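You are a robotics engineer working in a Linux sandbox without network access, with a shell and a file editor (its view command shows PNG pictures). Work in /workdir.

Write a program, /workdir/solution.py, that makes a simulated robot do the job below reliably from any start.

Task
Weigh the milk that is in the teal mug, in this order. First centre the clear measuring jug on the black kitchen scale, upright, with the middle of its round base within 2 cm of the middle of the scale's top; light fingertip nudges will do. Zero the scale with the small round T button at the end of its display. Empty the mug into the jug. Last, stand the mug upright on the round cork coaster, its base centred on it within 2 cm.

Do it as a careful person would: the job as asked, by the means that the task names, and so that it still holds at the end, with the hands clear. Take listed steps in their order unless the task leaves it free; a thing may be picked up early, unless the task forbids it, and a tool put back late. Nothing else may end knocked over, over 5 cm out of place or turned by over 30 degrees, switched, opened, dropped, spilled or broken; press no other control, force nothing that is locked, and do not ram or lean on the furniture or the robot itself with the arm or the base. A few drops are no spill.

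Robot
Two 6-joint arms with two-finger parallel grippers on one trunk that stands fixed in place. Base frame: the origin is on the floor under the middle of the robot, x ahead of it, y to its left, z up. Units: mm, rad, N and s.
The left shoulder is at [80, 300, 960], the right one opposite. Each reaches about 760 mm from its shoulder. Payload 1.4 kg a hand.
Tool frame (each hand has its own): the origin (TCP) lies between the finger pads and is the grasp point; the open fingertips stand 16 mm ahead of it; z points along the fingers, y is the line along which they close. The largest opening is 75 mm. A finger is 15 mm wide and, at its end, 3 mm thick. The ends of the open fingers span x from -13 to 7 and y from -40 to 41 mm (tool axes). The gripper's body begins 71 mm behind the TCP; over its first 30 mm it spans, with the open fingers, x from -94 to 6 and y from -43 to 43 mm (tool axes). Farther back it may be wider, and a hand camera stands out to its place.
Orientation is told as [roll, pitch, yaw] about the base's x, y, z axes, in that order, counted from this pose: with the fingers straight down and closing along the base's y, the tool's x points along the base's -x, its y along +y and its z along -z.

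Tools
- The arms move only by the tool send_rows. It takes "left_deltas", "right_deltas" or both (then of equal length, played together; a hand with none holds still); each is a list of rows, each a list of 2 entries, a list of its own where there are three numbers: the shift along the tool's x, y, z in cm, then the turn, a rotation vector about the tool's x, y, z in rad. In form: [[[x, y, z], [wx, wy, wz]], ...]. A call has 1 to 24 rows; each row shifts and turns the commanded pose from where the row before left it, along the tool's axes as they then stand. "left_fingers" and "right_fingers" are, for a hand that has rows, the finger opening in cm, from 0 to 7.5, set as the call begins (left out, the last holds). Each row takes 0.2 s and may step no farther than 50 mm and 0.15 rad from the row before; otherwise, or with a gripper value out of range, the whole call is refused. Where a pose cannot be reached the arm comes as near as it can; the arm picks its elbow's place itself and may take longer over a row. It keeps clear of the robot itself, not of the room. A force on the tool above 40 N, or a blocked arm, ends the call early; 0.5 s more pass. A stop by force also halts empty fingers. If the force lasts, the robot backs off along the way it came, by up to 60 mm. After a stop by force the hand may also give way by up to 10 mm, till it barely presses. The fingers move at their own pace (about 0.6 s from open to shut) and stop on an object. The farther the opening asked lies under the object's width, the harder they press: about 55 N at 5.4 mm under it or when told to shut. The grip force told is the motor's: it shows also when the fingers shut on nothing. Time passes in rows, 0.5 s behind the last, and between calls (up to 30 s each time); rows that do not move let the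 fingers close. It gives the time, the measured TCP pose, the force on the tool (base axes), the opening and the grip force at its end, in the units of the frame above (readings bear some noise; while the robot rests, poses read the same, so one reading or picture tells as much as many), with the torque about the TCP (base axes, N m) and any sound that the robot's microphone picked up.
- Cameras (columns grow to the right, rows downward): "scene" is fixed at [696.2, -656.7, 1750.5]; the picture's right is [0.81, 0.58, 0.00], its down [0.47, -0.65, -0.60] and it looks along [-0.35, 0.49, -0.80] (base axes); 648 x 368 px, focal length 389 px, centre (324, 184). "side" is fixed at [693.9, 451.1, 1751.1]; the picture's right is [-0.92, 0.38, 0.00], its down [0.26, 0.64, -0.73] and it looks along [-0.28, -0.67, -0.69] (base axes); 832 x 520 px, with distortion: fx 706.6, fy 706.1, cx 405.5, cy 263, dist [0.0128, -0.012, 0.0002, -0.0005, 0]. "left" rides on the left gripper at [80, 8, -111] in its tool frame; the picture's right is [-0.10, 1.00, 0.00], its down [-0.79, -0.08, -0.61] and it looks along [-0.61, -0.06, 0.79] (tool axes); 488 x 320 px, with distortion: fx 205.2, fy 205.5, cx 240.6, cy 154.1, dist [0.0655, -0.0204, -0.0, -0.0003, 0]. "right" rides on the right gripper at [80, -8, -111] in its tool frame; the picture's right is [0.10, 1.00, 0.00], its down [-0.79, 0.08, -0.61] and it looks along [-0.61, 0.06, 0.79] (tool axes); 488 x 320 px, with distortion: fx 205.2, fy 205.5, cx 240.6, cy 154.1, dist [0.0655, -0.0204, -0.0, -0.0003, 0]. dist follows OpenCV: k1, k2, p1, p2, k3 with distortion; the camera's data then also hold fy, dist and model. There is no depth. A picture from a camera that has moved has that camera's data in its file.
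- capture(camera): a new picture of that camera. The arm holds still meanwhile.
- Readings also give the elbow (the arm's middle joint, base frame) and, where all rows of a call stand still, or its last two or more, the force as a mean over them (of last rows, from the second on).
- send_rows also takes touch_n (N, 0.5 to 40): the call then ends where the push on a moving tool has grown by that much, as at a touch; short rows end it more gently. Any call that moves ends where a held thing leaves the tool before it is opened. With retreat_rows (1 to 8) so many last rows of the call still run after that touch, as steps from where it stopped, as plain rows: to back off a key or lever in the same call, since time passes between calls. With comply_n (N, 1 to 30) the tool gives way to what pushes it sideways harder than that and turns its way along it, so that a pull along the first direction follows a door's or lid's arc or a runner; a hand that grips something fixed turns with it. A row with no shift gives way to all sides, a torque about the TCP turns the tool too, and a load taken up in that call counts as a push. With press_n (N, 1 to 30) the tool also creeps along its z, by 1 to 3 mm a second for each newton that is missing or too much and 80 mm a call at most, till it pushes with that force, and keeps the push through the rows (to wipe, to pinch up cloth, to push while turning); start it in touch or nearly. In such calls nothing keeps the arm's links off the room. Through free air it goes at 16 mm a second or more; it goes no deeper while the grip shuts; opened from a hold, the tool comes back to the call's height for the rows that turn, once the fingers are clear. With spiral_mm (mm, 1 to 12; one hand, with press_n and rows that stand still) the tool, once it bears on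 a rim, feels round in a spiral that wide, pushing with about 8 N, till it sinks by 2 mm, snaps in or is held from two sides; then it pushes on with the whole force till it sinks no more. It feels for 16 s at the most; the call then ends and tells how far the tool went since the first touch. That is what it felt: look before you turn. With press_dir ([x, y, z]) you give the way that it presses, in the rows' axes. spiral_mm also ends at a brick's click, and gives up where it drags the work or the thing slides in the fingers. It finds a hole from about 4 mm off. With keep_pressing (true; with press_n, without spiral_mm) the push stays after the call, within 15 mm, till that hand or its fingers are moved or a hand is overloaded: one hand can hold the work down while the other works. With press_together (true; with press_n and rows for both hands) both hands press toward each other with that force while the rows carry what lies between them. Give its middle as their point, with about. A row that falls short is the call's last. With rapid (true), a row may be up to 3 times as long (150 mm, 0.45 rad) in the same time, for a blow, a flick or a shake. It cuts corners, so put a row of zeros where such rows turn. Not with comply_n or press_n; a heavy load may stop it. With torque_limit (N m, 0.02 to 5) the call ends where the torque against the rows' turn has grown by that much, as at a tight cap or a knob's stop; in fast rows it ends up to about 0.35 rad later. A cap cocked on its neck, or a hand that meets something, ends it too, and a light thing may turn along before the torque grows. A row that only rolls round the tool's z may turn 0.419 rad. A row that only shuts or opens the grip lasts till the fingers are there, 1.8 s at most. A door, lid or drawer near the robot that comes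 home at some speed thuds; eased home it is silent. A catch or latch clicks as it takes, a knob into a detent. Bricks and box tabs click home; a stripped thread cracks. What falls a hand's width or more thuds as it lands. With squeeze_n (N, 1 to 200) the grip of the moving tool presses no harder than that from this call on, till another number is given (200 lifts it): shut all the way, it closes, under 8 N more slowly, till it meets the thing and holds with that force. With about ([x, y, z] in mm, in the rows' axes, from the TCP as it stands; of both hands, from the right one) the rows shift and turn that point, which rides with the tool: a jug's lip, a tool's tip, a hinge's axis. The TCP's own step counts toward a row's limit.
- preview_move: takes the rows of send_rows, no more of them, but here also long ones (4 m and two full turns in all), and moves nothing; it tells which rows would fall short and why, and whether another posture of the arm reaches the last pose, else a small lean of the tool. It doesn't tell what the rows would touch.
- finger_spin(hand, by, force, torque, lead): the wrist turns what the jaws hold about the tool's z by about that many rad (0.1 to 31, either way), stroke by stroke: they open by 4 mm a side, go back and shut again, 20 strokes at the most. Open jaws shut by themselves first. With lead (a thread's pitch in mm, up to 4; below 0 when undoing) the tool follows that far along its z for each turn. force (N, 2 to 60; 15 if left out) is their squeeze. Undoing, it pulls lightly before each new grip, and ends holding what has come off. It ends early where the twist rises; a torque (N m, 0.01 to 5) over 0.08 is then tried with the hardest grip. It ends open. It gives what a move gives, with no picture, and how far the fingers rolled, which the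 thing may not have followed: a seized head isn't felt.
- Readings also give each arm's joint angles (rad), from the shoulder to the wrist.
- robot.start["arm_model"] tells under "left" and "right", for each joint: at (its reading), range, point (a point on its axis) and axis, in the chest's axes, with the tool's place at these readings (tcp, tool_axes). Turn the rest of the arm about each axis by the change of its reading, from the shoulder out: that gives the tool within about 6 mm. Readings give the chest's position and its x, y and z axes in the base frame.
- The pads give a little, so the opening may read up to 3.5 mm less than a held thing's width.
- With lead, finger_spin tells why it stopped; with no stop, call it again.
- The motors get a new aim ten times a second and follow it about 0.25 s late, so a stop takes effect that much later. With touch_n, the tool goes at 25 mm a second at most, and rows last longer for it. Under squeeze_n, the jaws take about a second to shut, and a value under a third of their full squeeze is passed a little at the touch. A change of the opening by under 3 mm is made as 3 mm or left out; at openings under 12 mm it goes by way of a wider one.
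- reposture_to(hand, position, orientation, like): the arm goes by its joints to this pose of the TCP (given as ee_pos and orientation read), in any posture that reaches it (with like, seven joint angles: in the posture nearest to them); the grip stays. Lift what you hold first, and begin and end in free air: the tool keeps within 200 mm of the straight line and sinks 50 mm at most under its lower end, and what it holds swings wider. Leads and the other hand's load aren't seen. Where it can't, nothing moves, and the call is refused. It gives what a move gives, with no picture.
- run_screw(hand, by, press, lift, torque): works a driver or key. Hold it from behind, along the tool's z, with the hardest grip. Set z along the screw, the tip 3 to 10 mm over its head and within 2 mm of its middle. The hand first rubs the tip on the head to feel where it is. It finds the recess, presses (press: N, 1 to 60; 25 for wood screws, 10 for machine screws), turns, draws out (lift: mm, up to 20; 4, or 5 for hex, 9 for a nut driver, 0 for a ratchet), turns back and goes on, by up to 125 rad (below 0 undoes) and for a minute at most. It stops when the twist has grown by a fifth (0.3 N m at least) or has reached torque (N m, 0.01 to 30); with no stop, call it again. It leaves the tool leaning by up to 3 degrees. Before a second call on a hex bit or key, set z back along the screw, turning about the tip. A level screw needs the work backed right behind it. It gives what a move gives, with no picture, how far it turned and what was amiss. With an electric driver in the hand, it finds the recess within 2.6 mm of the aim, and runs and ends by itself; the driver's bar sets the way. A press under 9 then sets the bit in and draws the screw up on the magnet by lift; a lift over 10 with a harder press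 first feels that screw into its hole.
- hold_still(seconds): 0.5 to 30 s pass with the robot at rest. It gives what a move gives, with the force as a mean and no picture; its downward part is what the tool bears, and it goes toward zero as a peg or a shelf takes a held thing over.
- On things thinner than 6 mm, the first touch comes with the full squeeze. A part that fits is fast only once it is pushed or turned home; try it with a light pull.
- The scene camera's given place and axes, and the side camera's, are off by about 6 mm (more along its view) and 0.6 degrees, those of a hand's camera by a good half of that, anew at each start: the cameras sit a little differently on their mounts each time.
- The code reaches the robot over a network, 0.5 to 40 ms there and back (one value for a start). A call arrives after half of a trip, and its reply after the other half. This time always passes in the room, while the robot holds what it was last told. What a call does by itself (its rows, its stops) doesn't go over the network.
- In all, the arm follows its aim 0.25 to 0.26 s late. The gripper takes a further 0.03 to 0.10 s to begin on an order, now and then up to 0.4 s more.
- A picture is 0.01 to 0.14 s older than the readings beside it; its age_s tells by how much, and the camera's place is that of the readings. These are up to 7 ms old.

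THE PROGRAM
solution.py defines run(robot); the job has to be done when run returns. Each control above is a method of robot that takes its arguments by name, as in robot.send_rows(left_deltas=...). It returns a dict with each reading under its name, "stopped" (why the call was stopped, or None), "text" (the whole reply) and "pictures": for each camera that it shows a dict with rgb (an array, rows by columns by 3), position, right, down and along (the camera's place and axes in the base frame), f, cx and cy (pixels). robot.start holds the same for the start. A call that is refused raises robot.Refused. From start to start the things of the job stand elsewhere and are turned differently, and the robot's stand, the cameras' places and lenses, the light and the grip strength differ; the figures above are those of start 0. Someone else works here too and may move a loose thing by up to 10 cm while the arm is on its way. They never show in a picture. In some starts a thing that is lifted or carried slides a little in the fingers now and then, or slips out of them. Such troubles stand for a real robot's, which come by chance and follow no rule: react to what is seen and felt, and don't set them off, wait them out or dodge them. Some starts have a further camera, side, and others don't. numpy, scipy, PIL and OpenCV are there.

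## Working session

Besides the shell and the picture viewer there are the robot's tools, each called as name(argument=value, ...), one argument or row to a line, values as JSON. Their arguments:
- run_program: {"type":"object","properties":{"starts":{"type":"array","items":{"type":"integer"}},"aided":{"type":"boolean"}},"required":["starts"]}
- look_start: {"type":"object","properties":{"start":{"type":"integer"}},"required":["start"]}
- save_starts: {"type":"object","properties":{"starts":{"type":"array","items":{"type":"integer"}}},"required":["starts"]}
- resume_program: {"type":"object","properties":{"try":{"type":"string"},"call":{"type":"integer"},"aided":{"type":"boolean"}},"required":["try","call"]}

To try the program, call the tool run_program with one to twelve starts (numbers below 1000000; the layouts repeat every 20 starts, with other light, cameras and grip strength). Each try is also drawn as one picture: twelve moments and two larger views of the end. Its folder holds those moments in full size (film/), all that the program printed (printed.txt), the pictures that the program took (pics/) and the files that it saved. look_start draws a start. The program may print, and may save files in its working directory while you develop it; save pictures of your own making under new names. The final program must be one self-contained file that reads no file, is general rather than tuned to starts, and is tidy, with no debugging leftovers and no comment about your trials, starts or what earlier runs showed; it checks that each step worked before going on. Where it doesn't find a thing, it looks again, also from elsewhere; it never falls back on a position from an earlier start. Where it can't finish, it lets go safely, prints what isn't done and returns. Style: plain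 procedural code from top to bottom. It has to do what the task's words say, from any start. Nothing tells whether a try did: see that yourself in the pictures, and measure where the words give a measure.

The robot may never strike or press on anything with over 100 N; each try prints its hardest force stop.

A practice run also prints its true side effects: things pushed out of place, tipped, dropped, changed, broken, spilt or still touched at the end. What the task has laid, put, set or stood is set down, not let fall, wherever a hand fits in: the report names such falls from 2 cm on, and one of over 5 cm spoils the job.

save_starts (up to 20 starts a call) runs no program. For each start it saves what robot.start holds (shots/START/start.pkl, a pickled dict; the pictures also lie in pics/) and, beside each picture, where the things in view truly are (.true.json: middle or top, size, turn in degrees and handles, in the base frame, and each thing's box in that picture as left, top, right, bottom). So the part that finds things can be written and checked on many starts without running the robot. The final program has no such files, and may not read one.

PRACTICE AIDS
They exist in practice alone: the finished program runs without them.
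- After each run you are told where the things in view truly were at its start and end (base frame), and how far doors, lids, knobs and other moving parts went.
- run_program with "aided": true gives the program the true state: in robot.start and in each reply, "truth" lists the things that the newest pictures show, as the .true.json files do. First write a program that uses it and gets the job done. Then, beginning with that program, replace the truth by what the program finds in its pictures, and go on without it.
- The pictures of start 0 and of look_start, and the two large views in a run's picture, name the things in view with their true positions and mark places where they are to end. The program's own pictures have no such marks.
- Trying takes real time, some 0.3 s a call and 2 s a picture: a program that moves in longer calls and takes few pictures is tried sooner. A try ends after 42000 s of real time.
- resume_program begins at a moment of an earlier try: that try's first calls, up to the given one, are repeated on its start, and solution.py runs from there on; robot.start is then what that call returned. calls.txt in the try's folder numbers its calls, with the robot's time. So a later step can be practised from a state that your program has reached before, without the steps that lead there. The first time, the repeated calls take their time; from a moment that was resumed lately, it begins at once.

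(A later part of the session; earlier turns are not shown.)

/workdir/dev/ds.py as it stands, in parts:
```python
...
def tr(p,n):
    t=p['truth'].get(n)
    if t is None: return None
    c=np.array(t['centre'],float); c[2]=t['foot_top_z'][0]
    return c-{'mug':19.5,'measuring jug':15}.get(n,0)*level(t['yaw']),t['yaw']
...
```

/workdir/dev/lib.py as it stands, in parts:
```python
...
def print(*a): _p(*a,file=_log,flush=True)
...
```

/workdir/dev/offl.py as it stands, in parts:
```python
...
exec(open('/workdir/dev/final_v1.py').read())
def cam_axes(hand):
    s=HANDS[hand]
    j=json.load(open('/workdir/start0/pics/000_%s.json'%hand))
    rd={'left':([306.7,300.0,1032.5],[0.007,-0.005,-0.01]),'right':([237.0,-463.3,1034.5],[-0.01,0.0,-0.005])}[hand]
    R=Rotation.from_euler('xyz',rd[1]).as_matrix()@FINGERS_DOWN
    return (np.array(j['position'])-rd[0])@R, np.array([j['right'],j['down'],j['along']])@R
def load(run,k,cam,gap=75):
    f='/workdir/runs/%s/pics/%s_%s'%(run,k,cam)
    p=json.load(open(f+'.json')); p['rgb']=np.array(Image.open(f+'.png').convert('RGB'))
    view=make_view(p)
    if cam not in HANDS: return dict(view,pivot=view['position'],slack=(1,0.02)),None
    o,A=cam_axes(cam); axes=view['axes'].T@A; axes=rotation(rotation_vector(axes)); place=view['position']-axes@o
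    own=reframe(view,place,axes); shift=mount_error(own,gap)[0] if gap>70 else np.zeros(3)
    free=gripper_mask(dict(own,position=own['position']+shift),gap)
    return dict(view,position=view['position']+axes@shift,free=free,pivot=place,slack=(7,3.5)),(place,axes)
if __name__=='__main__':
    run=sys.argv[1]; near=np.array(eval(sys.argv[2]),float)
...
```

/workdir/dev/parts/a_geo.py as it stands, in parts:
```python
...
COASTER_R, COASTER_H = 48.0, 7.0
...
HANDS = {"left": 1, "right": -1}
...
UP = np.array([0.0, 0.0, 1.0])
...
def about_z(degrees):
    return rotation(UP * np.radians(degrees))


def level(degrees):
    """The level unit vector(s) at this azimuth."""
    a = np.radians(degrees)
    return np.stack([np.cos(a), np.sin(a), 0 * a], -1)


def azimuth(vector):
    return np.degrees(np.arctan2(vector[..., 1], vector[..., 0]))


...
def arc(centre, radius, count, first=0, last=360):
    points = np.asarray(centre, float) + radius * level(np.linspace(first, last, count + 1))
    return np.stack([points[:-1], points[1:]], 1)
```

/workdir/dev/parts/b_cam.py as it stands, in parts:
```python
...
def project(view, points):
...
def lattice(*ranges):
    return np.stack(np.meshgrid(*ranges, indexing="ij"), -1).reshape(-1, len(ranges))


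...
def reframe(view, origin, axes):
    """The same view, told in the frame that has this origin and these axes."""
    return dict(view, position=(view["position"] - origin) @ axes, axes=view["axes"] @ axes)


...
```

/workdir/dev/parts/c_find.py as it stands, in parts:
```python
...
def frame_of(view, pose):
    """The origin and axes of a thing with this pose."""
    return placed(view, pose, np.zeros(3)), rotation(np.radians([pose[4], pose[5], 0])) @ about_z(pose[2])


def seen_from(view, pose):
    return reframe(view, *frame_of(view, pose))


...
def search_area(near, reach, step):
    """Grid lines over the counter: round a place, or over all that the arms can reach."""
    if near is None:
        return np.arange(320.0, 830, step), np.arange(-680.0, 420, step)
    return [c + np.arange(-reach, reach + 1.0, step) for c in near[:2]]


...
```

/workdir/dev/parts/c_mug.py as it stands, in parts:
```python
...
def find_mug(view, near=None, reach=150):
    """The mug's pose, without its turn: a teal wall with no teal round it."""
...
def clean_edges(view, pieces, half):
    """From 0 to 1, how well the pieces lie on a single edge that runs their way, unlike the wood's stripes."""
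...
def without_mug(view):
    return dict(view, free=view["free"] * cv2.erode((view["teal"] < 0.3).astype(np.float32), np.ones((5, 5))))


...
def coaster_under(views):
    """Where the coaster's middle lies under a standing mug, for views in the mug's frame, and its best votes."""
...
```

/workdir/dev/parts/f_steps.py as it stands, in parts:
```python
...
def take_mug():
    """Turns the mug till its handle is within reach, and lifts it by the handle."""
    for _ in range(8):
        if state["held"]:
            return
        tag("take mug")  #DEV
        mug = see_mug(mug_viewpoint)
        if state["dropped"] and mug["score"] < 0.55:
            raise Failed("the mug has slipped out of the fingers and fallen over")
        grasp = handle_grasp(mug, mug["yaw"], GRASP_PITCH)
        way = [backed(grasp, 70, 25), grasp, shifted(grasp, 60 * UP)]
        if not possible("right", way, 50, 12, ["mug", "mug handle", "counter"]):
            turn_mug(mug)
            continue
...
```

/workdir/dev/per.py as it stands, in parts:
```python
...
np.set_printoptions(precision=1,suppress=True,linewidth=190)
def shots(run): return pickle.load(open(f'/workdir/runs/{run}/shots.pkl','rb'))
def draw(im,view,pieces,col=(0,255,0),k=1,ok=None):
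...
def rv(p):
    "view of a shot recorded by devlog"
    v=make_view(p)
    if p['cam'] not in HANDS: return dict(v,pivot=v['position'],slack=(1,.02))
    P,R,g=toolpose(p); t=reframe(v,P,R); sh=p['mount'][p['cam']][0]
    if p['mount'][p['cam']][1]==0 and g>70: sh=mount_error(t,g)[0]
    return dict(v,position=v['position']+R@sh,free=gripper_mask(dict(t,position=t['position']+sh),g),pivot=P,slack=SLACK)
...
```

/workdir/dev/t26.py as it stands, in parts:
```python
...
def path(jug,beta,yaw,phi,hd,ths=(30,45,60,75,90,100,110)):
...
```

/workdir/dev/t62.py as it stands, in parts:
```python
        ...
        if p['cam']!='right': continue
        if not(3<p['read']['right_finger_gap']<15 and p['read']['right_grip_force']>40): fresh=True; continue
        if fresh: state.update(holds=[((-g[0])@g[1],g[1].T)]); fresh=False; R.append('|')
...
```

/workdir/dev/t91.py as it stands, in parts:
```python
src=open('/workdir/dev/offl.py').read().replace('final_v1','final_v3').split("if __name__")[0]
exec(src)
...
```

```bash
cd /workdir/dev; cat ds.py | head -30; cat > t92.py <<'E'
"collect views of the standing mug on/near the coaster"
import os,re,json
from per import *
from PIL import Image
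src=open('/workdir/dev/offl.py').read().split("if __name__")[0]
src=src[src.index('def cam_axes'):]; exec(src)
def tr(p,n):
    t=p['truth'].get(n)
    if t is None: return None
    c=np.array(t['centre'],float); c[2]=t['foot_top_z'][0]
    return c-{'mug':19.5}.get(n,0)*level(t['yaw'])
def slim(v): return dict(v)
D=[]
def add(name,hand,fixed,near,truth):
    pose,sc,teal=find_mug(hand,near,150)
    if sc<0.5 or teal<0.3: print(name,'no mug',sc); return
    o,ax=frame_of(hand,pose); views=[reframe(hand,o,ax@about_z(-pose[2]))]
    for w in fixed:
        p,s,te=find_mug(w,o,35)
        if s>0.6 and te>0.3: views.append(seen_from(w,p))
    out=[]
    for w in views:
        px=project(w,np.array([0,0,30.])); R=130
        x0,y0=max(0,int(px[0]-R)),max(0,int(px[1]-R))
        out.append({k:(np.ascontiguousarray(x[y0:y0+2*R,x0:x0+2*R]) if k in('colour','light','wood','teal','free') else x) for k,x in w.items()})
        out[-1]['centre']=w['centre']-[x0,y0]
    D.append(dict(name=name,views=out,truth=truth,origin=o,pose=pose)); print(name,len(views),o,truth,flush=True)
for r in sorted(os.listdir('/workdir/runs')):
    d='/workdir/runs/'+r
    if os.path.exists(d+'/shots.pkl'):
        if int(r[:3])<10: continue
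        S=shots(r)
        for i,p in enumerate(S):
            if p['cam']=='right' and p.get('tag') in('stand','take mug') and p['read']['right_finger_gap']>70:
                m,c=tr(p,'mug'),tr(p,'coaster')
                if m is None or c is None or np.linalg.norm((m-c)[:2])>60: continue
                fx=[]
                for q in S[i+1:i+3]:
                    if q['cam'] in HANDS: break
                    fx.append(rv(q))
                add('%s:%d'%(r,i),rv(p),fx,m,(c-m)[:2])
    elif r[:3] in('025','037','038','043'):
        P=sorted(os.path.basename(f)[:-4].split('_') for f in glob.glob(d+'/pics/*.png'))
        last=max(i for i,(k,c) in enumerate(P[:-2]) if c=='left' and any(c2=='right' for _,c2 in P[i+1:]))
        for i in range(last,len(P)-1):
            if P[i][1]=='right' and P[i+1][1] in('side','scene'):
                v,t=load(r,*P[i]); fx=[]
                for q in P[i+1:i+3]:
                    if q[1] in HANDS: break
                    fx.append(load(r,*q)[0])
                add('%s:%s'%(r,P[i][0]),v,fx,t[0]+130*level(azimuth(t[1][:,2])),None)
pickle.dump(D,open('/tmp/under.pkl','wb'))
E
timeout 570 python t92.py
```

```text
"cache of observer views in the scale frame, with the true jug offset"
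from per import *
import os,sys
def tr(p,n):
    t=p['truth'].get(n)
    if t is None: return None
    c=np.array(t['centre'],float); c[2]=t['foot_top_z'][0]
    return c-{'mug':19.5,'measuring jug':15}.get(n,0)*level(t['yaw']),t['yaw']
def observer(runs):
    out=[]
    for r in runs:
        f=f'/tmp/obs_{r}.pkl'
        if not os.path.exists(f):
            L=[];last=None
            for i,p in enumerate(shots(r)):
                if p['cam']!='left': continue
                sc=tr(p,'kitchen scale')[0]; j,yaw=tr(p,'measuring jug'); key=(tuple((j-sc)[:2].round()),p['tag'],tuple(np.round(np.array(p['read']['right_ee_pos'])/60)))
                if key==last: continue
                last=key; v=rv(p); x,q=find_scale(v,sc); w=seen_from(v,x)
                L.append((r,i,p['tag'],{k:w[k] for k in w if k not in('teal',)},(j-sc)[:2],yaw))
            pickle.dump(L,open(f,'wb'))
        out+=pickle.load(open(f,'rb'))
    return out
if __name__=='__main__': print(len(observer(sys.argv[1:])))
011_start8:37 2 [ 517.6 -391.   927.1] [-33.1  -8.9]
014_start1:48 1 [ 481.8 -478.6  942.1] [-3.5 -0.5]
014_start12:40 1 [ 465.1 -556.9  938.1] [-5.2  9.9]
014_start13:35 1 [ 520.6 -428.4  939.7] [-7.8  3. ]
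014_start26:37 1 [ 501.4 -356.6  920.2] [3.6 1. ]
014_start4:36 1 [ 479.3 -464.6  936.2] [-5.4  2.3]
014_start9:37 1 [ 508.  -461.8  927.8] [-4.3  5.7]
015_start45:36 1 [ 385.9 -484.5  927.1] [-11.7   8.2]
015_start45:37 2 [ 394.8 -486.9  930.4] [-11.7   8.2]
015_start45:39 2 [ 394.8 -489.9  930.4] [-11.7   8.2]
015_start45:45 1 [ 392.3 -480.8  930.1] [-9.5  0.5]
015_start47:34 1 [ 703.7 -451.2  947.7] [-12.2   1.4]
015_start51:34 1 [ 545.  -285.7  938.8] [-35.5   2.3]
015_start51:35 2 [ 544.8 -282.8  939.4] [-35.5   2.3]
015_start51:37 2 [ 543.8 -283.8  939. ] [-35.5   2.3]
015_start51:43 1 [ 520.8 -285.3  938.5] [-11.5   1.3]
017_start42:76 1 [ 492.  -497.9  947.8] [-13.8   6.9]
017_start42:77 2 [ 492.4 -498.   947.6] [-13.8   6.9]
017_start42:79 2 [ 489.  -494.1  950.2] [-13.8   6.9]
017_start50:55 1 [ 515.8 -321.3  922.7] [5.5 2. ]
017_start54:62 1 [ 506.  -459.7  944.2] [-3.7  2.4]
017_start56:58 1 [ 556.5 -440.6  949. ] [-12.8   7. ]
017_start56:59 2 [ 558.1 -439.7  947.2] [-12.8   7. ]
017_start56:61 2 [ 555.6 -439.9  948.3] [-12.8   7. ]
017_start56:78 1 [ 552.3 -433.   948.5] [-6.8  1. ]
017_start57:57 1 [ 573.9 -498.6  934.3] [2.9 1.3]
017_start58:65 1 [ 469.4 -451.7  929.6] [ 6.7 -3.3]
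018_start60:62 1 [ 454.1 -454.6  938.3] [0.6 3.3]
018_start62:223 1 [ 500.4 -493.   950.6] [-19.2   6. ]
018_start62:224 2 [ 501.9 -492.7  950.8] [-19.2   6. ]
018_start62:227 2 [ 497.  -490.   952.4] [-19.2   6. ]
018_start62:235 1 [ 469.3 -487.1  945.7] [4.1 0.6]
018_start63:57 1 [ 416.6 -537.   926.1] [ 9.4 -5.3]
018_start66:57 1 [ 488.8 -354.1  921. ] [15.6 -3.6]
018_start66:58 2 [ 489.  -354.3  921.1] [15.6 -3.6]
018_start66:60 2 [ 494.  -353.8  918.4] [15.6 -3.6]
018_start66:65 2 [ 490.7 -352.8  920.9] [13.6 -5. ]
018_start66:67 2 [ 494.6 -352.2  917.8] [13.6 -5. ]
018_start66:80 1 [ 487.5 -352.8  920.3] [17.5 -3.3]
018_start66:81 2 [ 487.1 -352.7  920.4] [17.5 -3.3]
018_start66:83 2 [ 491.1 -354.3  918.6] [17.5 -3.3]
018_start66:95 1 [ 485.2 -351.9  920.9] [19.5 -3.6]
018_start66:96 2 [ 485.3 -352.   920.6] [19.5 -3.6]
018_start66:98 2 [ 488.5 -354.1  918.9] [19.5 -3.6]
018_start66:111 1 [ 492.2 -352.8  920.6] [12.6 -3.3]
018_start66:112 2 [ 492.3 -352.9  920.8] [12.6 -3.3]
018_start66:114 2 [ 493.3 -354.6  917.8] [12.6 -3.3]
018_start66:126 1 [ 486.7 -354.2  920.5] [17.5 -2. ]
018_start68:57 1 [ 466.9 -396.2  928.7] [14.  -3.6]
018_start73:59 1 [ 520.6 -431.1  936.6] [-9.8  6. ]
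018_start75:65 1 [ 385.7 -466.   928.4] [ 7.5 -1.5]
018_start79:58 1 [ 539.3 -425.8  921.8] [ 3.4 -2.3]
024_start62:61 2 [ 480.  -491.6  951.9] [-1.9  1.6]
024_start66:57 3 [ 504.6 -357.2  921.2] [-0.4  0. ]
024_start70:75 3 [ 526.3 -321.4  924.6] [-5.5  2.7]
024_start71:65 3 [ 501.7 -286.9  937.1] [6.6 1.3]
024_start77:58 2 [ 574.1 -499.9  932.7] [5.9 0.3]
025_start100:167 2 [ 449.9 -453.5  934.9] None
025_start101:171 3 [ 481.8 -481.1  936.7] None
025_start102:163 2 [ 475.7 -487.2  948.2] None
025_start103:150 3 [ 425.3 -544.2  926. ] None
025_start104:147 3 [ 470.3 -463.6  936.6] None
025_start105:162 3 [ 388.2 -486.4  928.5] None
025_start107:370 3 [ 691.8 -450.6  948.3] None
025_start108:158 2 [ 485.3 -394.4  927.7] None
025_start109:151 2 [ 505.3 -460.2  928.9] None
026_start106:57 3 [ 506.6 -356.2  919.6] [-2.4 -2. ]
026_start107:107 3 [ 690.2 -449.3  948.1] [ 0.7 -1.9]
036_start105:60 3 [ 385.1 -482.4  929.4] [-1.7  3.2]
036_start106:56 3 [ 504.  -357.5  920.4] [-0.4 -1.6]
036_start107:61 3 [ 689.2 -449.3  947.5] [ 0.9 -1.3]
036_start62:61 2 [ 478.7 -489.   951.6] [-0.8  1.9]
037_start110:181 3 [ 529.8 -322.8  924.4] None
037_start111:218 3 [ 503.7 -284.6  938.8] None
037_start112:155 3 [ 469.2 -553.5  938. ] None
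037_start113:155 3 [ 520.1 -428.8  937.3] None
037_start114:159 3 [ 493.9 -462.8  943.7] None
037_start115:144 3 [ 393.6 -467.9  927.3] None
037_start116:179 3 [ 549.  -432.7  947.6] None
037_start117:153 3 [ 585.7 -504.5  934.8] None
037_start118:153 2 [ 481.3 -457.1  930.3] None
037_start119:154 2 [ 547.9 -432.5  924.5] None
038_start120:149 3 [ 448.7 -450.8  933.6] None
038_start121:160 3 [ 488.6 -485.8  939.3] None
038_start122:221 3 [ 465.9 -486.7  945.9] None
038_start123:157 3 [ 431.  -544.3  922.9] None
038_start124:165 2 [ 469.2 -464.2  937.2] None
038_start125:154 3 [ 376.7 -474.3  925.8] None
038_start126:153 3 [ 507.5 -357.5  919.7] None
038_start127:155 3 [ 682.8 -454.7  948.9] None
038_start128:153 3 [ 485.8 -397.   925.7] None
038_start129:183 3 [ 506.4 -465.2  930.3] None
041_start106:56 3 [ 505.7 -355.2  920.6] [-2.4 -1.6]
041_start122:62 3 [ 475.  -492.8  950.3] [1.3 3.2]
042_start106:89 3 [ 502.5 -357.7  919.5] [ 0.6 -0.6]
042_start122:105 3 [ 467.3 -485.8  945.7] [ 2.1 -2.4]
043_start130:184 2 [ 704.2 -368.6  918.3] None
043_start130:187 2 [ 708.2 -368.7  921.4] None
043_start130:225 3 [ 488.8 -320.2  922.7] None
043_start131:162 3 [ 496.9 -283.1  935.5] None
043_start132:149 2 [ 466.1 -552.2  937.1] None
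043_start133:155 3 [ 515.8 -429.3  939.3] None
043_start134:158 2 [ 490.5 -459.5  944.2] None
043_start135:156 3 [ 399.5 -472.5  926.1] None
043_start136:148 3 [ 553.9 -430.7  946.4] None
043_start138:176 3 [ 478.  -454.1  928.6] None
043_start139:151 3 [ 549.1 -431.1  923.9] None
043_start139:154 3 [ 549.3 -431.3  923.9] None
043_start139:158 3 [ 554.5 -431.5  919.9] None
043_start139:182 3 [ 568.  -452.7  918.3] None
043_start139:186 3 [ 567.9 -453.2  918.8] None
043_start139:190 3 [ 578.5 -455.2  921.2] None
043_start139:215 3 [ 548.9 -432.5  922.1] None
043_start139:218 3 [ 549.5 -432.7  923.3] None
043_start139:222 3 [ 553.4 -433.2  919.9] None
043_start139:247 3 [ 565.  -455.   918.9] None
```

```bash
cd /workdir/dev; cat > t93.py <<'E'
from per import *
D=pickle.load(open('/tmp/under.pkl','rb'))
for d in D:
    s=''
    for w in d['views']:
        o,v=coaster_under([w]); s+='  %6.1f %6.1f %.2f |'%(o[0],o[1],v)
    o,v=coaster_under(d['views'])
    print('%-18s'%d['name'],'T %-14s'%(d['truth'] if d['truth'] is not None else '-'),'all %6.1f %6.1f %.2f ||'%(o[0],o[1],v),s)
E
python t93.py
```

```text
011_start8:37      T [-33.1  -8.9]  all  -34.5   -7.5 0.59 ||    -34.5   -7.5 0.59 |   -37.5  -12.0 0.28 |
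014_start1:48      T [-3.5 -0.5]    all   -4.5    0.0 0.55 ||     -4.5    0.0 0.55 |
014_start12:40     T [-5.2  9.9]    all   -6.0    9.0 0.60 ||     -6.0    9.0 0.60 |
014_start13:35     T [-7.8  3. ]    all   -7.5    3.0 0.62 ||     -7.5    3.0 0.62 |
014_start26:37     T [3.6 1. ]      all   -3.0    0.0 0.41 ||     -3.0    0.0 0.41 |
014_start4:36      T [-5.4  2.3]    all   -7.5    3.0 0.60 ||     -7.5    3.0 0.60 |
014_start9:37      T [-4.3  5.7]    all   -3.0    4.5 0.60 ||     -3.0    4.5 0.60 |
015_start45:36     T [-11.7   8.2]  all   -4.5    6.0 0.59 ||     -4.5    6.0 0.59 |
015_start45:37     T [-11.7   8.2]  all  -12.0    9.0 0.54 ||    -10.5    7.5 0.55 |   -24.0   12.0 0.35 |
015_start45:39     T [-11.7   8.2]  all  -12.0    9.0 0.69 ||    -12.0    9.0 0.69 |   -16.5   10.5 0.37 |
015_start45:45     T [-9.5  0.5]    all  -10.5    1.5 0.56 ||    -10.5    1.5 0.56 |
015_start47:34     T [-12.2   1.4]  all  -12.0    1.5 0.72 ||    -12.0    1.5 0.72 |
015_start51:34     T [-35.5   2.3]  all  -31.5    1.5 0.67 ||    -31.5    1.5 0.67 |
015_start51:35     T [-35.5   2.3]  all  -31.5    1.5 0.69 ||    -31.5    1.5 0.69 |   -33.0    1.5 0.44 |
015_start51:37     T [-35.5   2.3]  all  -31.5    3.0 0.64 ||    -30.0    1.5 0.66 |   -34.5    1.5 0.44 |
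015_start51:43     T [-11.5   1.3]  all   -9.0    1.5 0.65 ||     -9.0    1.5 0.65 |
017_start42:76     T [-13.8   6.9]  all  -15.0    7.5 0.54 ||    -15.0    7.5 0.54 |
017_start42:77     T [-13.8   6.9]  all  -16.5    7.5 0.58 ||    -16.5    7.5 0.58 |   -12.0    7.5 0.42 |
017_start42:79     T [-13.8   6.9]  all  -13.5    7.5 0.50 ||    -15.0    7.5 0.53 |   -13.5    7.5 0.42 |
017_start50:55     T [5.5 2. ]      all    3.0    1.5 0.43 ||      3.0    1.5 0.43 |
017_start54:62     T [-3.7  2.4]    all   -4.5    1.5 0.52 ||     -4.5    1.5 0.52 |
017_start56:58     T [-12.8   7. ]  all  -12.0    6.0 0.62 ||    -12.0    6.0 0.62 |
017_start56:59     T [-12.8   7. ]  all  -12.0    6.0 0.64 ||    -12.0    6.0 0.64 |   -10.5   10.5 0.36 |
017_start56:61     T [-12.8   7. ]  all  -13.5    7.5 0.64 ||    -13.5    7.5 0.64 |   -10.5   10.5 0.34 |
017_start56:78     T [-6.8  1. ]    all   -6.0    1.5 0.60 ||     -6.0    1.5 0.60 |
017_start57:57     T [2.9 1.3]      all    1.5    1.5 0.53 ||      1.5    1.5 0.53 |
017_start58:65     T [ 6.7 -3.3]    all   -1.5   -1.5 0.40 ||     -1.5   -1.5 0.40 |
018_start60:62     T [0.6 3.3]      all   -1.5    3.0 0.47 ||     -1.5    3.0 0.47 |
018_start62:223    T [-19.2   6. ]  all  -19.5    4.5 0.57 ||    -19.5    4.5 0.57 |
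018_start62:224    T [-19.2   6. ]  all  -19.5    4.5 0.57 ||    -19.5    4.5 0.57 |   -18.0    6.0 0.33 |
018_start62:227    T [-19.2   6. ]  all  -19.5    6.0 0.66 ||    -19.5    6.0 0.66 |    15.0   31.5 0.31 |
018_start62:235    T [4.1 0.6]      all   12.0   -3.0 0.44 ||     12.0   -3.0 0.44 |
018_start63:57     T [ 9.4 -5.3]    all    3.0   -1.5 0.34 ||      3.0   -1.5 0.34 |
018_start66:57     T [15.6 -3.6]    all    9.0   -1.5 0.28 ||      9.0   -1.5 0.28 |
018_start66:58     T [15.6 -3.6]    all   16.5   -3.0 0.42 ||      9.0   -1.5 0.30 |    16.5   -3.0 0.42 |
018_start66:60     T [15.6 -3.6]    all   16.5   -4.5 0.43 ||     -1.5    1.5 0.36 |    16.5   -4.5 0.43 |
018_start66:65     T [13.6 -5. ]    all   15.0   -6.0 0.41 ||      6.0   -3.0 0.32 |    15.0   -6.0 0.41 |
018_start66:67     T [13.6 -5. ]    all   15.0   -6.0 0.40 ||     -1.5   -3.0 0.36 |    15.0   -6.0 0.40 |
018_start66:80     T [17.5 -3.3]    all   10.5   -3.0 0.24 ||     10.5   -3.0 0.24 |
018_start66:81     T [17.5 -3.3]    all   18.0   -4.5 0.44 ||     10.5   -3.0 0.24 |    18.0   -4.5 0.44 |
018_start66:83     T [17.5 -3.3]    all   18.0   -4.5 0.42 ||      0.0   -1.5 0.31 |    18.0   -4.5 0.42 |
018_start66:95     T [19.5 -3.6]    all   18.0   45.0 0.23 ||     18.0   45.0 0.23 |
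018_start66:96     T [19.5 -3.6]    all   21.0   -4.5 0.46 ||     18.0   45.0 0.24 |    21.0   -4.5 0.46 |
018_start66:98     T [19.5 -3.6]    all   21.0   -4.5 0.47 ||      1.5    0.0 0.30 |    21.0   -4.5 0.47 |
018_start66:111    T [12.6 -3.3]    all    6.0   -3.0 0.35 ||      6.0   -3.0 0.35 |
018_start66:112    T [12.6 -3.3]    all   13.5   -3.0 0.42 ||      6.0   -3.0 0.34 |    13.5   -3.0 0.42 |
018_start66:114    T [12.6 -3.3]    all   13.5   -3.0 0.43 ||      0.0    0.0 0.38 |    13.5   -3.0 0.43 |
018_start66:126    T [17.5 -2. ]    all   15.0   -1.5 0.26 ||     15.0   -1.5 0.26 |
018_start68:57     T [14.  -3.6]    all    4.5   -3.0 0.39 ||      4.5   -3.0 0.39 |
018_start73:59     T [-9.8  6. ]    all   -9.0    4.5 0.66 ||     -9.0    4.5 0.66 |
018_start75:65     T [ 7.5 -1.5]    all    7.5   -1.5 0.42 ||      7.5   -1.5 0.42 |
018_start79:58     T [ 3.4 -2.3]    all    0.0   -1.5 0.43 ||      0.0   -1.5 0.43 |
024_start62:61     T [-1.9  1.6]    all   -3.0    1.5 0.52 ||     -3.0    1.5 0.52 |     0.0    4.5 0.47 |
024_start66:57     T [-0.4  0. ]    all    1.5    1.5 0.51 ||      1.5   -1.5 0.39 |     1.5    1.5 0.45 |     1.5    1.5 0.51 |
024_start70:75     T [-5.5  2.7]    all   -6.0    3.0 0.53 ||     -6.0    3.0 0.53 |    37.5    7.5 0.38 |    37.5    4.5 0.39 |
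024_start71:65     T [6.6 1.3]      all    7.5    0.0 0.40 ||      0.0    0.0 0.47 |     7.5    6.0 0.45 |     6.0   -3.0 0.35 |
024_start77:58     T [5.9 0.3]      all    7.5   -3.0 0.51 ||      7.5   -3.0 0.51 |     9.0    4.5 0.46 |
025_start100:167   T -              all    1.5    4.5 0.54 ||     10.5    0.0 0.51 |     1.5    4.5 0.54 |
025_start101:171   T -              all   -4.5    0.0 0.52 ||     -3.0   -1.5 0.50 |    -4.5    6.0 0.40 |    -4.5    0.0 0.52 |
025_start102:163   T -              all    1.5    0.0 0.47 ||      1.5   -1.5 0.51 |     1.5    1.5 0.52 |
025_start103:150   T -              all    1.5    4.5 0.47 ||      1.5    4.5 0.47 |     1.5    9.0 0.36 |     1.5    4.5 0.40 |
025_start104:147   T -              all    6.0   -1.5 0.62 ||      1.5    1.5 0.52 |     7.5    4.5 0.41 |     6.0   -1.5 0.62 |
025_start105:162   T -              all   -4.5    6.0 0.50 ||     -4.5    6.0 0.50 |    -3.0    7.5 0.34 |    36.0  -45.0 0.36 |
025_start107:370   T -              all   -1.5    1.5 0.61 ||     -1.5    1.5 0.61 |     3.0    0.0 0.45 |     1.5   -1.5 0.40 |
025_start108:158   T -              all   -4.5   -3.0 0.47 ||     -4.5   -3.0 0.47 |    -3.0    1.5 0.51 |
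025_start109:151   T -              all    3.0    6.0 0.46 ||      1.5   -1.5 0.52 |     1.5    6.0 0.47 |
026_start106:57    T [-2.4 -2. ]    all   -1.5   -1.5 0.44 ||     -1.5   -1.5 0.44 |     4.5    6.0 0.44 |    -1.5   -3.0 0.43 |
026_start107:107   T [ 0.7 -1.9]    all    0.0   -1.5 0.63 ||      0.0   -1.5 0.63 |     7.5   -4.5 0.48 |     3.0   -3.0 0.51 |
036_start105:60    T [-1.7  3.2]    all   -1.5    4.5 0.35 ||     -3.0    3.0 0.51 |    36.0  -36.0 0.34 |     0.0    1.5 0.39 |
036_start106:56    T [-0.4 -1.6]    all    0.0   -1.5 0.44 ||     -6.0   -1.5 0.44 |     7.5    7.5 0.43 |     0.0   -1.5 0.44 |
036_start107:61    T [ 0.9 -1.3]    all    1.5   -1.5 0.51 ||      0.0   -1.5 0.58 |     7.5   -3.0 0.45 |     1.5   -1.5 0.49 |
036_start62:61     T [-0.8  1.9]    all    4.5    0.0 0.45 ||     -1.5    0.0 0.49 |     1.5    3.0 0.51 |
037_start110:181   T -              all   -7.5    1.5 0.56 ||     -7.5    1.5 0.56 |     1.5    4.5 0.35 |    -4.5   -1.5 0.47 |
037_start111:218   T -              all    6.0    0.0 0.49 ||      4.5    0.0 0.52 |     6.0    1.5 0.51 |    10.5    0.0 0.50 |
037_start112:155   T -              all   -9.0    7.5 0.58 ||     -9.0    7.5 0.58 |    40.5   42.0 0.35 |    -6.0    6.0 0.38 |
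037_start113:155   T -              all   -4.5    3.0 0.53 ||     -6.0    3.0 0.60 |     6.0    4.5 0.46 |     4.5    4.5 0.48 |
037_start114:159   T -              all   13.5    3.0 0.64 ||      1.5    4.5 0.34 |    10.5    7.5 0.44 |    13.5    3.0 0.64 |
037_start115:144   T -              all    6.0    0.0 0.39 ||     -1.5    1.5 0.53 |    21.0   12.0 0.41 |    19.5   -4.5 0.44 |
037_start116:179   T -              all   -6.0    0.0 0.56 ||     -6.0    0.0 0.56 |    31.5  -19.5 0.46 |    30.0  -42.0 0.40 |
037_start117:153   T -              all   -9.0    6.0 0.71 ||     -9.0    6.0 0.71 |   -12.0    9.0 0.52 |    43.5  -45.0 0.39 |
037_start118:153   T -              all   -7.5    3.0 0.54 ||     -7.5    3.0 0.54 |    -3.0    6.0 0.40 |
037_start119:154   T -              all   -3.0    1.5 0.49 ||     -3.0    1.5 0.49 |    -3.0    6.0 0.48 |
038_start120:149   T -              all    1.5    0.0 0.64 ||     12.0   -3.0 0.56 |     0.0    3.0 0.45 |     1.5    0.0 0.64 |
038_start121:160   T -              all  -12.0    4.5 0.55 ||    -10.5    3.0 0.56 |   -10.5    6.0 0.42 |   -10.5    7.5 0.43 |
038_start122:221   T -              all    7.5   -4.5 0.52 ||      7.5   -3.0 0.40 |     7.5   -6.0 0.57 |     6.0   -1.5 0.51 |
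038_start123:157   T -              all   -1.5    7.5 0.51 ||     -1.5    7.5 0.51 |     1.5   10.5 0.34 |    33.0  -45.0 0.43 |
038_start124:165   T -              all    6.0    1.5 0.48 ||      0.0    3.0 0.50 |     6.0    3.0 0.49 |
038_start125:154   T -              all    1.5   -3.0 0.52 ||      3.0   -3.0 0.47 |     1.5   -3.0 0.52 |    37.5   45.0 0.45 |
038_start126:153   T -              all    0.0    0.0 0.38 ||      0.0   -1.5 0.41 |     7.5    9.0 0.36 |     1.5    0.0 0.43 |
038_start127:155   T -              all    9.0    4.5 0.48 ||      7.5    4.5 0.46 |     9.0    9.0 0.50 |     9.0    4.5 0.48 |
038_start128:153   T -              all   -3.0    0.0 0.54 ||     -4.5    0.0 0.43 |    -1.5    0.0 0.44 |    -1.5   -1.5 0.60 |
038_start129:183   T -              all   -3.0    6.0 0.64 ||     -3.0    6.0 0.64 |    -1.5   12.0 0.50 |     1.5    3.0 0.48 |
041_start106:56    T [-2.4 -1.6]    all   -1.5   -1.5 0.44 ||     -7.5   -1.5 0.48 |     6.0    7.5 0.43 |    -1.5   -1.5 0.44 |
041_start122:62    T [1.3 3.2]      all    4.5    1.5 0.55 ||      0.0    3.0 0.48 |     4.5    1.5 0.55 |     4.5    6.0 0.64 |
042_start106:89    T [ 0.6 -0.6]    all    1.5    0.0 0.42 ||     -4.5    0.0 0.42 |     3.0    1.5 0.46 |     1.5   -1.5 0.44 |
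042_start122:105   T [ 2.1 -2.4]    all    4.5   -3.0 0.59 ||     10.5   -7.5 0.41 |     4.5   -3.0 0.59 |     4.5    1.5 0.53 |
043_start130:184   T -              all   16.5  -36.0 0.24 ||      9.0    9.0 0.25 |    16.5   18.0 0.29 |
043_start130:187   T -              all  -34.5   -4.5 0.43 ||    -34.5   -4.5 0.43 |    16.5   43.5 0.28 |
043_start130:225   T -              all   -1.5    3.0 0.63 ||     -1.5    3.0 0.63 |    -1.5    6.0 0.48 |     0.0  -12.0 0.45 |
043_start131:162   T -              all    9.0    0.0 0.52 ||     10.5    1.5 0.49 |     4.5    3.0 0.31 |     9.0   -3.0 0.63 |
043_start132:149   T -              all   -7.5    4.5 0.58 ||     -7.5    4.5 0.58 |    -4.5    4.5 0.34 |
043_start133:155   T -              all   -1.5    3.0 0.56 ||     -1.5    3.0 0.56 |    -1.5    9.0 0.54 |     1.5    1.5 0.47 |
043_start134:158   T -              all   10.5    1.5 0.57 ||      1.5    0.0 0.40 |    10.5    1.5 0.57 |
043_start135:156   T -              all   -3.0    4.5 0.57 ||     -3.0    4.5 0.57 |     0.0   12.0 0.35 |    18.0   13.5 0.43 |
043_start136:148   T -              all  -10.5    0.0 0.52 ||     -9.0    0.0 0.53 |   -27.0    9.0 0.32 |    27.0  -34.5 0.39 |
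043_start138:176   T -              all    0.0   -1.5 0.46 ||     -4.5    1.5 0.51 |     0.0   -1.5 0.46 |     0.0    0.0 0.45 |
043_start139:151   T -              all   19.5  -22.5 0.51 ||     -6.0    1.5 0.51 |    19.5  -21.0 0.44 |    19.5  -22.5 0.51 |
043_start139:154   T -              all   19.5  -22.5 0.50 ||     -6.0    1.5 0.51 |    21.0  -22.5 0.44 |    19.5  -22.5 0.50 |
043_start139:158   T -              all   21.0   -3.0 0.41 ||     -6.0    3.0 0.55 |    21.0   -1.5 0.42 |    19.5   -6.0 0.43 |
043_start139:182   T -              all  -22.5   24.0 0.55 ||    -22.5   24.0 0.55 |    13.5  -22.5 0.32 |    12.0  -22.5 0.35 |
043_start139:186   T -              all  -22.5   24.0 0.56 ||    -22.5   24.0 0.56 |    15.0  -25.5 0.32 |    12.0  -22.5 0.35 |
043_start139:190   T -              all  -27.0   25.5 0.58 ||    -27.0   25.5 0.58 |     3.0   -3.0 0.36 |    12.0  -22.5 0.35 |
043_start139:215   T -              all   19.5  -21.0 0.50 ||     -6.0    3.0 0.49 |    19.5  -19.5 0.46 |    19.5  -21.0 0.50 |
043_start139:218   T -              all   19.5  -21.0 0.50 ||     -6.0    3.0 0.49 |    21.0  -19.5 0.46 |    19.5  -21.0 0.50 |
043_start139:222   T -              all   -6.0    3.0 0.56 ||     -6.0    4.5 0.57 |    21.0    0.0 0.42 |    19.5   -3.0 0.45 |
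043_start139:247   T -              all  -19.5   25.5 0.57 ||    -19.5   25.5 0.57 |     3.0   -1.5 0.34 |    -1.5   -4.5 0.37 |
```

```bash
cd /workdir/dev; cat > t94.py <<'E'
from per import *
D=pickle.load(open('/tmp/under.pkl','rb'))
spots=lattice(*search_area((0, 0), 45, 1.5), [-1.0])
def V(view):
    facing = azimuth(view["position"])
    pieces = np.vstack([arc((0, 0, 0), COASTER_R - 1, 22, facing - 110, facing + 110),
                            arc(-UP * (COASTER_H - 1), COASTER_R, 14, facing - 70, facing + 70)])
    return clean_edges(without_mug(view), spots[:, None, None] + pieces, 1.2)
for d in D:
    if len(d['views'])<2: continue
    v=np.array([V(w) for w in d['views']]); h=v[0]
    b=np.argmax((v**2).sum(0)); s=''
    for f in v[1:]:
        k=np.argmax(f); s+=' fx(%5.1f %5.1f) %.2f hand-there %.2f |'%(*spots[k][:2],f[k],h[k]-h.max())
    t=d['truth']; tt=''
    if t is not None: k=np.argmin(np.linalg.norm(spots[:,:2]-t,axis=1)); near=np.linalg.norm(spots[:,:2]-t,axis=1)<3; tt='T%s %.2f'%(t,h[near].max()-h.max())
    k=np.argmax(h)
    print('%-16s'%d['name'][2:],'H(%5.1f %5.1f) %.2f'%(*spots[k][:2],h[k]),'joint %.2f'%(h[b]-h.max()),s,tt)
E
python t94.py
```

```text
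1_start8:37      H(-34.5  -7.5) 0.59 joint 0.00  fx(-37.5 -12.0) 0.28 hand-there -0.42 | T[-33.1  -8.9] 0.00
5_start45:37     H(-10.5   7.5) 0.55 joint -0.02  fx(-24.0  12.0) 0.35 hand-there -0.47 | T[-11.7   8.2] 0.00
5_start45:39     H(-12.0   9.0) 0.69 joint 0.00  fx(-16.5  10.5) 0.37 hand-there -0.34 | T[-11.7   8.2] 0.00
5_start51:35     H(-31.5   1.5) 0.69 joint 0.00  fx(-33.0   1.5) 0.44 hand-there -0.08 | T[-35.5   2.3] -0.08
5_start51:37     H(-30.0   1.5) 0.66 joint -0.02  fx(-34.5   1.5) 0.44 hand-there -0.28 | T[-35.5   2.3] -0.15
7_start42:77     H(-16.5   7.5) 0.58 joint 0.00  fx(-12.0   7.5) 0.42 hand-there -0.29 | T[-13.8   6.9] 0.00
7_start42:79     H(-15.0   7.5) 0.53 joint -0.03  fx(-13.5   7.5) 0.42 hand-there -0.03 | T[-13.8   6.9] 0.00
7_start56:59     H(-12.0   6.0) 0.64 joint 0.00  fx(-10.5  10.5) 0.36 hand-there -0.36 | T[-12.8   7. ] 0.00
7_start56:61     H(-13.5   7.5) 0.64 joint 0.00  fx(-10.5  10.5) 0.34 hand-there -0.43 | T[-12.8   7. ] 0.00
8_start62:224    H(-19.5   4.5) 0.57 joint 0.00  fx(-18.0   6.0) 0.33 hand-there -0.12 | T[-19.2   6. ] 0.00
8_start62:227    H(-19.5   6.0) 0.66 joint 0.00  fx( 15.0  31.5) 0.31 hand-there -0.55 | T[-19.2   6. ] 0.00
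8_start66:58     H(  9.0  -1.5) 0.30 joint -0.18  fx( 16.5  -3.0) 0.42 hand-there -0.18 | T[15.6 -3.6] -0.09
8_start66:60     H( -1.5   1.5) 0.36 joint -0.12  fx( 16.5  -4.5) 0.43 hand-there -0.12 | T[15.6 -3.6] -0.09
8_start66:65     H(  6.0  -3.0) 0.32 joint -0.15  fx( 15.0  -6.0) 0.41 hand-there -0.15 | T[13.6 -5. ] -0.09
8_start66:67     H( -1.5  -3.0) 0.36 joint -0.06  fx( 15.0  -6.0) 0.40 hand-there -0.06 | T[13.6 -5. ] -0.04
8_start66:81     H( 10.5  -3.0) 0.24 joint -0.17  fx( 18.0  -4.5) 0.44 hand-there -0.17 | T[17.5 -3.3] -0.11
8_start66:83     H(  0.0  -1.5) 0.31 joint -0.10  fx( 18.0  -4.5) 0.42 hand-there -0.10 | T[17.5 -3.3] -0.10
8_start66:96     H( 18.0  45.0) 0.24 joint -0.16  fx( 21.0  -4.5) 0.46 hand-there -0.16 | T[19.5 -3.6] -0.16
8_start66:98     H(  1.5   0.0) 0.30 joint -0.22  fx( 21.0  -4.5) 0.47 hand-there -0.22 | T[19.5 -3.6] -0.13
8_start66:112    H(  6.0  -3.0) 0.34 joint -0.07  fx( 13.5  -3.0) 0.42 hand-there -0.07 | T[12.6 -3.3] -0.07
8_start66:114    H(  0.0   0.0) 0.38 joint -0.10  fx( 13.5  -3.0) 0.43 hand-there -0.10 | T[12.6 -3.3] -0.07
4_start62:61     H( -3.0   1.5) 0.52 joint 0.00  fx(  0.0   4.5) 0.47 hand-there -0.35 | T[-1.9  1.6] 0.00
4_start66:57     H(  1.5  -1.5) 0.39 joint -0.06  fx(  1.5   1.5) 0.45 hand-there -0.06 | fx(  1.5   1.5) 0.51 hand-there -0.06 | T[-0.4  0. ] 0.00
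4_start70:75     H( -6.0   3.0) 0.53 joint 0.00  fx( 37.5   7.5) 0.38 hand-there -0.50 | fx( 37.5   4.5) 0.39 hand-there -0.51 | T[-5.5  2.7] 0.00
4_start71:65     H(  0.0   0.0) 0.47 joint -0.07  fx(  7.5   6.0) 0.45 hand-there -0.26 | fx(  6.0  -3.0) 0.35 hand-there -0.28 | T[6.6 1.3] -0.07
4_start77:58     H(  7.5  -3.0) 0.51 joint 0.00  fx(  9.0   4.5) 0.46 hand-there -0.22 | T[5.9 0.3] -0.03
5_start100:167   H( 10.5   0.0) 0.51 joint -0.09  fx(  1.5   4.5) 0.54 hand-there -0.09 | 
5_start101:171   H( -3.0  -1.5) 0.50 joint -0.06  fx( -4.5   6.0) 0.40 hand-there -0.28 | fx( -4.5   0.0) 0.52 hand-there -0.06 | 
5_start102:163   H(  1.5  -1.5) 0.51 joint -0.04  fx(  1.5   1.5) 0.52 hand-there -0.20 | 
5_start103:150   H(  1.5   4.5) 0.47 joint 0.00  fx(  1.5   9.0) 0.36 hand-there -0.35 | fx(  1.5   4.5) 0.40 hand-there 0.00 | 
5_start104:147   H(  1.5   1.5) 0.52 joint -0.29  fx(  7.5   4.5) 0.41 hand-there -0.38 | fx(  6.0  -1.5) 0.62 hand-there -0.29 | 
5_start105:162   H( -4.5   6.0) 0.50 joint 0.00  fx( -3.0   7.5) 0.34 hand-there -0.19 | fx( 36.0 -45.0) 0.36 hand-there -0.43 | 
5_start107:370   H( -1.5   1.5) 0.61 joint 0.00  fx(  3.0   0.0) 0.45 hand-there -0.35 | fx(  1.5  -1.5) 0.40 hand-there -0.26 | 
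5_start108:158   H( -4.5  -3.0) 0.47 joint 0.00  fx( -3.0   1.5) 0.51 hand-there -0.30 | 
5_start109:151   H(  1.5  -1.5) 0.52 joint -0.14  fx(  1.5   6.0) 0.47 hand-there -0.17 | 
6_start106:57    H( -1.5  -1.5) 0.44 joint 0.00  fx(  4.5   6.0) 0.44 hand-there -0.21 | fx( -1.5  -3.0) 0.43 hand-there -0.10 | T[-2.4 -2. ] 0.00
6_start107:107   H(  0.0  -1.5) 0.63 joint 0.00  fx(  7.5  -4.5) 0.48 hand-there -0.35 | fx(  3.0  -3.0) 0.51 hand-there -0.12 | T[ 0.7 -1.9] 0.00
6_start105:60    H( -3.0   3.0) 0.51 joint -0.16  fx( 36.0 -36.0) 0.34 hand-there -0.47 | fx(  0.0   1.5) 0.39 hand-there -0.35 | T[-1.7  3.2] 0.00
6_start106:56    H( -6.0  -1.5) 0.44 joint -0.05  fx(  7.5   7.5) 0.43 hand-there -0.28 | fx(  0.0  -1.5) 0.44 hand-there -0.05 | T[-0.4 -1.6] -0.01
6_start107:61    H(  0.0  -1.5) 0.58 joint -0.08  fx(  7.5  -3.0) 0.45 hand-there -0.25 | fx(  1.5  -1.5) 0.49 hand-there -0.08 | T[ 0.9 -1.3] 0.00
6_start62:61     H( -1.5   0.0) 0.49 joint -0.08  fx(  1.5   3.0) 0.51 hand-there -0.31 | T[-0.8  1.9] 0.00
7_start110:181   H( -7.5   1.5) 0.56 joint 0.00  fx(  1.5   4.5) 0.35 hand-there -0.26 | fx( -4.5  -1.5) 0.47 hand-there -0.29 | 
7_start111:218   H(  4.5   0.0) 0.52 joint -0.03  fx(  6.0   1.5) 0.51 hand-there -0.20 | fx( 10.5   0.0) 0.50 hand-there -0.28 | 
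7_start112:155   H( -9.0   7.5) 0.58 joint 0.00  fx( 40.5  42.0) 0.35 hand-there -0.50 | fx( -6.0   6.0) 0.38 hand-there -0.31 | 
7_start113:155   H( -6.0   3.0) 0.60 joint -0.07  fx(  6.0   4.5) 0.46 hand-there -0.39 | fx(  4.5   4.5) 0.48 hand-there -0.38 | 
7_start114:159   H(  1.5   4.5) 0.34 joint -0.18  fx( 10.5   7.5) 0.44 hand-there -0.27 | fx( 13.5   3.0) 0.64 hand-there -0.18 | 
7_start115:144   H( -1.5   1.5) 0.53 joint -0.15  fx( 21.0  12.0) 0.41 hand-there -0.46 | fx( 19.5  -4.5) 0.44 hand-there -0.48 | 
7_start116:179   H( -6.0   0.0) 0.56 joint 0.00  fx( 31.5 -19.5) 0.46 hand-there -0.56 | fx( 30.0 -42.0) 0.40 hand-there -0.56 | 
7_start117:153   H( -9.0   6.0) 0.71 joint 0.00  fx(-12.0   9.0) 0.52 hand-there -0.55 | fx( 43.5 -45.0) 0.39 hand-there -0.67 | 
7_start118:153   H( -7.5   3.0) 0.54 joint 0.00  fx( -3.0   6.0) 0.40 hand-there -0.29 | 
7_start119:154   H( -3.0   1.5) 0.49 joint 0.00  fx( -3.0   6.0) 0.48 hand-there -0.36 | 
8_start120:149   H( 12.0  -3.0) 0.56 joint -0.10  fx(  0.0   3.0) 0.45 hand-there -0.35 | fx(  1.5   0.0) 0.64 hand-there -0.10 | 
8_start121:160   H(-10.5   3.0) 0.56 joint -0.01  fx(-10.5   6.0) 0.42 hand-there -0.18 | fx(-10.5   7.5) 0.43 hand-there -0.26 | 
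8_start122:221   H(  7.5  -3.0) 0.40 joint -0.00  fx(  7.5  -6.0) 0.57 hand-there -0.09 | fx(  6.0  -1.5) 0.51 hand-there -0.09 | 
8_start123:157   H( -1.5   7.5) 0.51 joint 0.00  fx(  1.5  10.5) 0.34 hand-there -0.24 | fx( 33.0 -45.0) 0.43 hand-there -0.44 | 
8_start124:165   H(  0.0   3.0) 0.50 joint -0.21  fx(  6.0   3.0) 0.49 hand-there -0.36 | 
8_start125:154   H(  3.0  -3.0) 0.47 joint -0.07  fx(  1.5  -3.0) 0.52 hand-there -0.07 | fx( 37.5  45.0) 0.45 hand-there -0.38 | 
8_start126:153   H(  0.0  -1.5) 0.41 joint -0.04  fx(  7.5   9.0) 0.36 hand-there -0.31 | fx(  1.5   0.0) 0.43 hand-there -0.17 | 
8_start127:155   H(  7.5   4.5) 0.46 joint -0.02  fx(  9.0   9.0) 0.50 hand-there -0.19 | fx(  9.0   4.5) 0.48 hand-there -0.02 | 
8_start128:153   H( -4.5   0.0) 0.43 joint -0.06  fx( -1.5   0.0) 0.44 hand-there -0.26 | fx( -1.5  -1.5) 0.60 hand-there -0.24 | 
8_start129:183   H( -3.0   6.0) 0.64 joint 0.00  fx( -1.5  12.0) 0.50 hand-there -0.31 | fx(  1.5   3.0) 0.48 hand-there -0.36 | 
1_start106:56    H( -7.5  -1.5) 0.48 joint -0.09  fx(  6.0   7.5) 0.43 hand-there -0.29 | fx( -1.5  -1.5) 0.44 hand-there -0.09 | T[-2.4 -1.6] -0.09
1_start122:62    H(  0.0   3.0) 0.48 joint -0.23  fx(  4.5   1.5) 0.55 hand-there -0.23 | fx(  4.5   6.0) 0.64 hand-there -0.32 | T[1.3 3.2] 0.00
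2_start106:89    H( -4.5   0.0) 0.42 joint -0.02  fx(  3.0   1.5) 0.46 hand-there -0.13 | fx(  1.5  -1.5) 0.44 hand-there -0.08 | T[ 0.6 -0.6] -0.02
2_start122:105   H( 10.5  -7.5) 0.41 joint -0.11  fx(  4.5  -3.0) 0.59 hand-there -0.11 | fx(  4.5   1.5) 0.53 hand-there -0.21 | T[ 2.1 -2.4] -0.04
3_start130:184   H(  9.0   9.0) 0.25 joint -0.01  fx( 16.5  18.0) 0.29 hand-there -0.13 | 
3_start130:187   H(-34.5  -4.5) 0.43 joint 0.00  fx( 16.5  43.5) 0.28 hand-there -0.31 | 
3_start130:225   H( -1.5   3.0) 0.63 joint 0.00  fx( -1.5   6.0) 0.48 hand-there -0.19 | fx(  0.0 -12.0) 0.45 hand-there -0.51 | 
3_start131:162   H( 10.5   1.5) 0.49 joint -0.07  fx(  4.5   3.0) 0.31 hand-there -0.30 | fx(  9.0  -3.0) 0.63 hand-there -0.36 | 
3_start132:149   H( -7.5   4.5) 0.58 joint 0.00  fx( -4.5   4.5) 0.34 hand-there -0.23 | 
3_start133:155   H( -1.5   3.0) 0.56 joint 0.00  fx( -1.5   9.0) 0.54 hand-there -0.24 | fx(  1.5   1.5) 0.47 hand-there -0.22 | 
3_start134:158   H(  1.5   0.0) 0.40 joint -0.19  fx( 10.5   1.5) 0.57 hand-there -0.19 | 
3_start135:156   H( -3.0   4.5) 0.57 joint 0.00  fx(  0.0  12.0) 0.35 hand-there -0.40 | fx( 18.0  13.5) 0.43 hand-there -0.46 | 
3_start136:148   H( -9.0   0.0) 0.53 joint -0.00  fx(-27.0   9.0) 0.32 hand-there -0.40 | fx( 27.0 -34.5) 0.39 hand-there -0.51 | 
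3_start138:176   H( -4.5   1.5) 0.51 joint -0.24  fx(  0.0  -1.5) 0.46 hand-there -0.24 | fx(  0.0   0.0) 0.45 hand-there -0.35 | 
3_start139:151   H( -6.0   1.5) 0.51 joint -0.51  fx( 19.5 -21.0) 0.44 hand-there -0.50 | fx( 19.5 -22.5) 0.51 hand-there -0.51 | 
3_start139:154   H( -6.0   1.5) 0.51 joint -0.50  fx( 21.0 -22.5) 0.44 hand-there -0.48 | fx( 19.5 -22.5) 0.50 hand-there -0.50 | 
3_start139:158   H( -6.0   3.0) 0.55 joint -0.40  fx( 21.0  -1.5) 0.42 hand-there -0.35 | fx( 19.5  -6.0) 0.43 hand-there -0.48 | 
3_start139:182   H(-22.5  24.0) 0.55 joint 0.00  fx( 13.5 -22.5) 0.32 hand-there -0.41 | fx( 12.0 -22.5) 0.35 hand-there -0.41 | 
3_start139:186   H(-22.5  24.0) 0.56 joint 0.00  fx( 15.0 -25.5) 0.32 hand-there -0.45 | fx( 12.0 -22.5) 0.35 hand-there -0.42 | 
3_start139:190   H(-27.0  25.5) 0.58 joint 0.00  fx(  3.0  -3.0) 0.36 hand-there -0.47 | fx( 12.0 -22.5) 0.35 hand-there -0.49 | 
3_start139:215   H( -6.0   3.0) 0.49 joint -0.48  fx( 19.5 -19.5) 0.46 hand-there -0.46 | fx( 19.5 -21.0) 0.50 hand-there -0.48 | 
3_start139:218   H( -6.0   3.0) 0.49 joint -0.48  fx( 21.0 -19.5) 0.46 hand-there -0.46 | fx( 19.5 -21.0) 0.50 hand-there -0.48 | 
3_start139:222   H( -6.0   4.5) 0.57 joint -0.01  fx( 21.0   0.0) 0.42 hand-there -0.35 | fx( 19.5  -3.0) 0.45 hand-there -0.51 | 
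3_start139:247   H(-19.5  25.5) 0.57 joint 0.00  fx(  3.0  -1.5) 0.34 hand-there -0.50 | fx( -1.5  -4.5) 0.37 hand-there -0.52 | 
```

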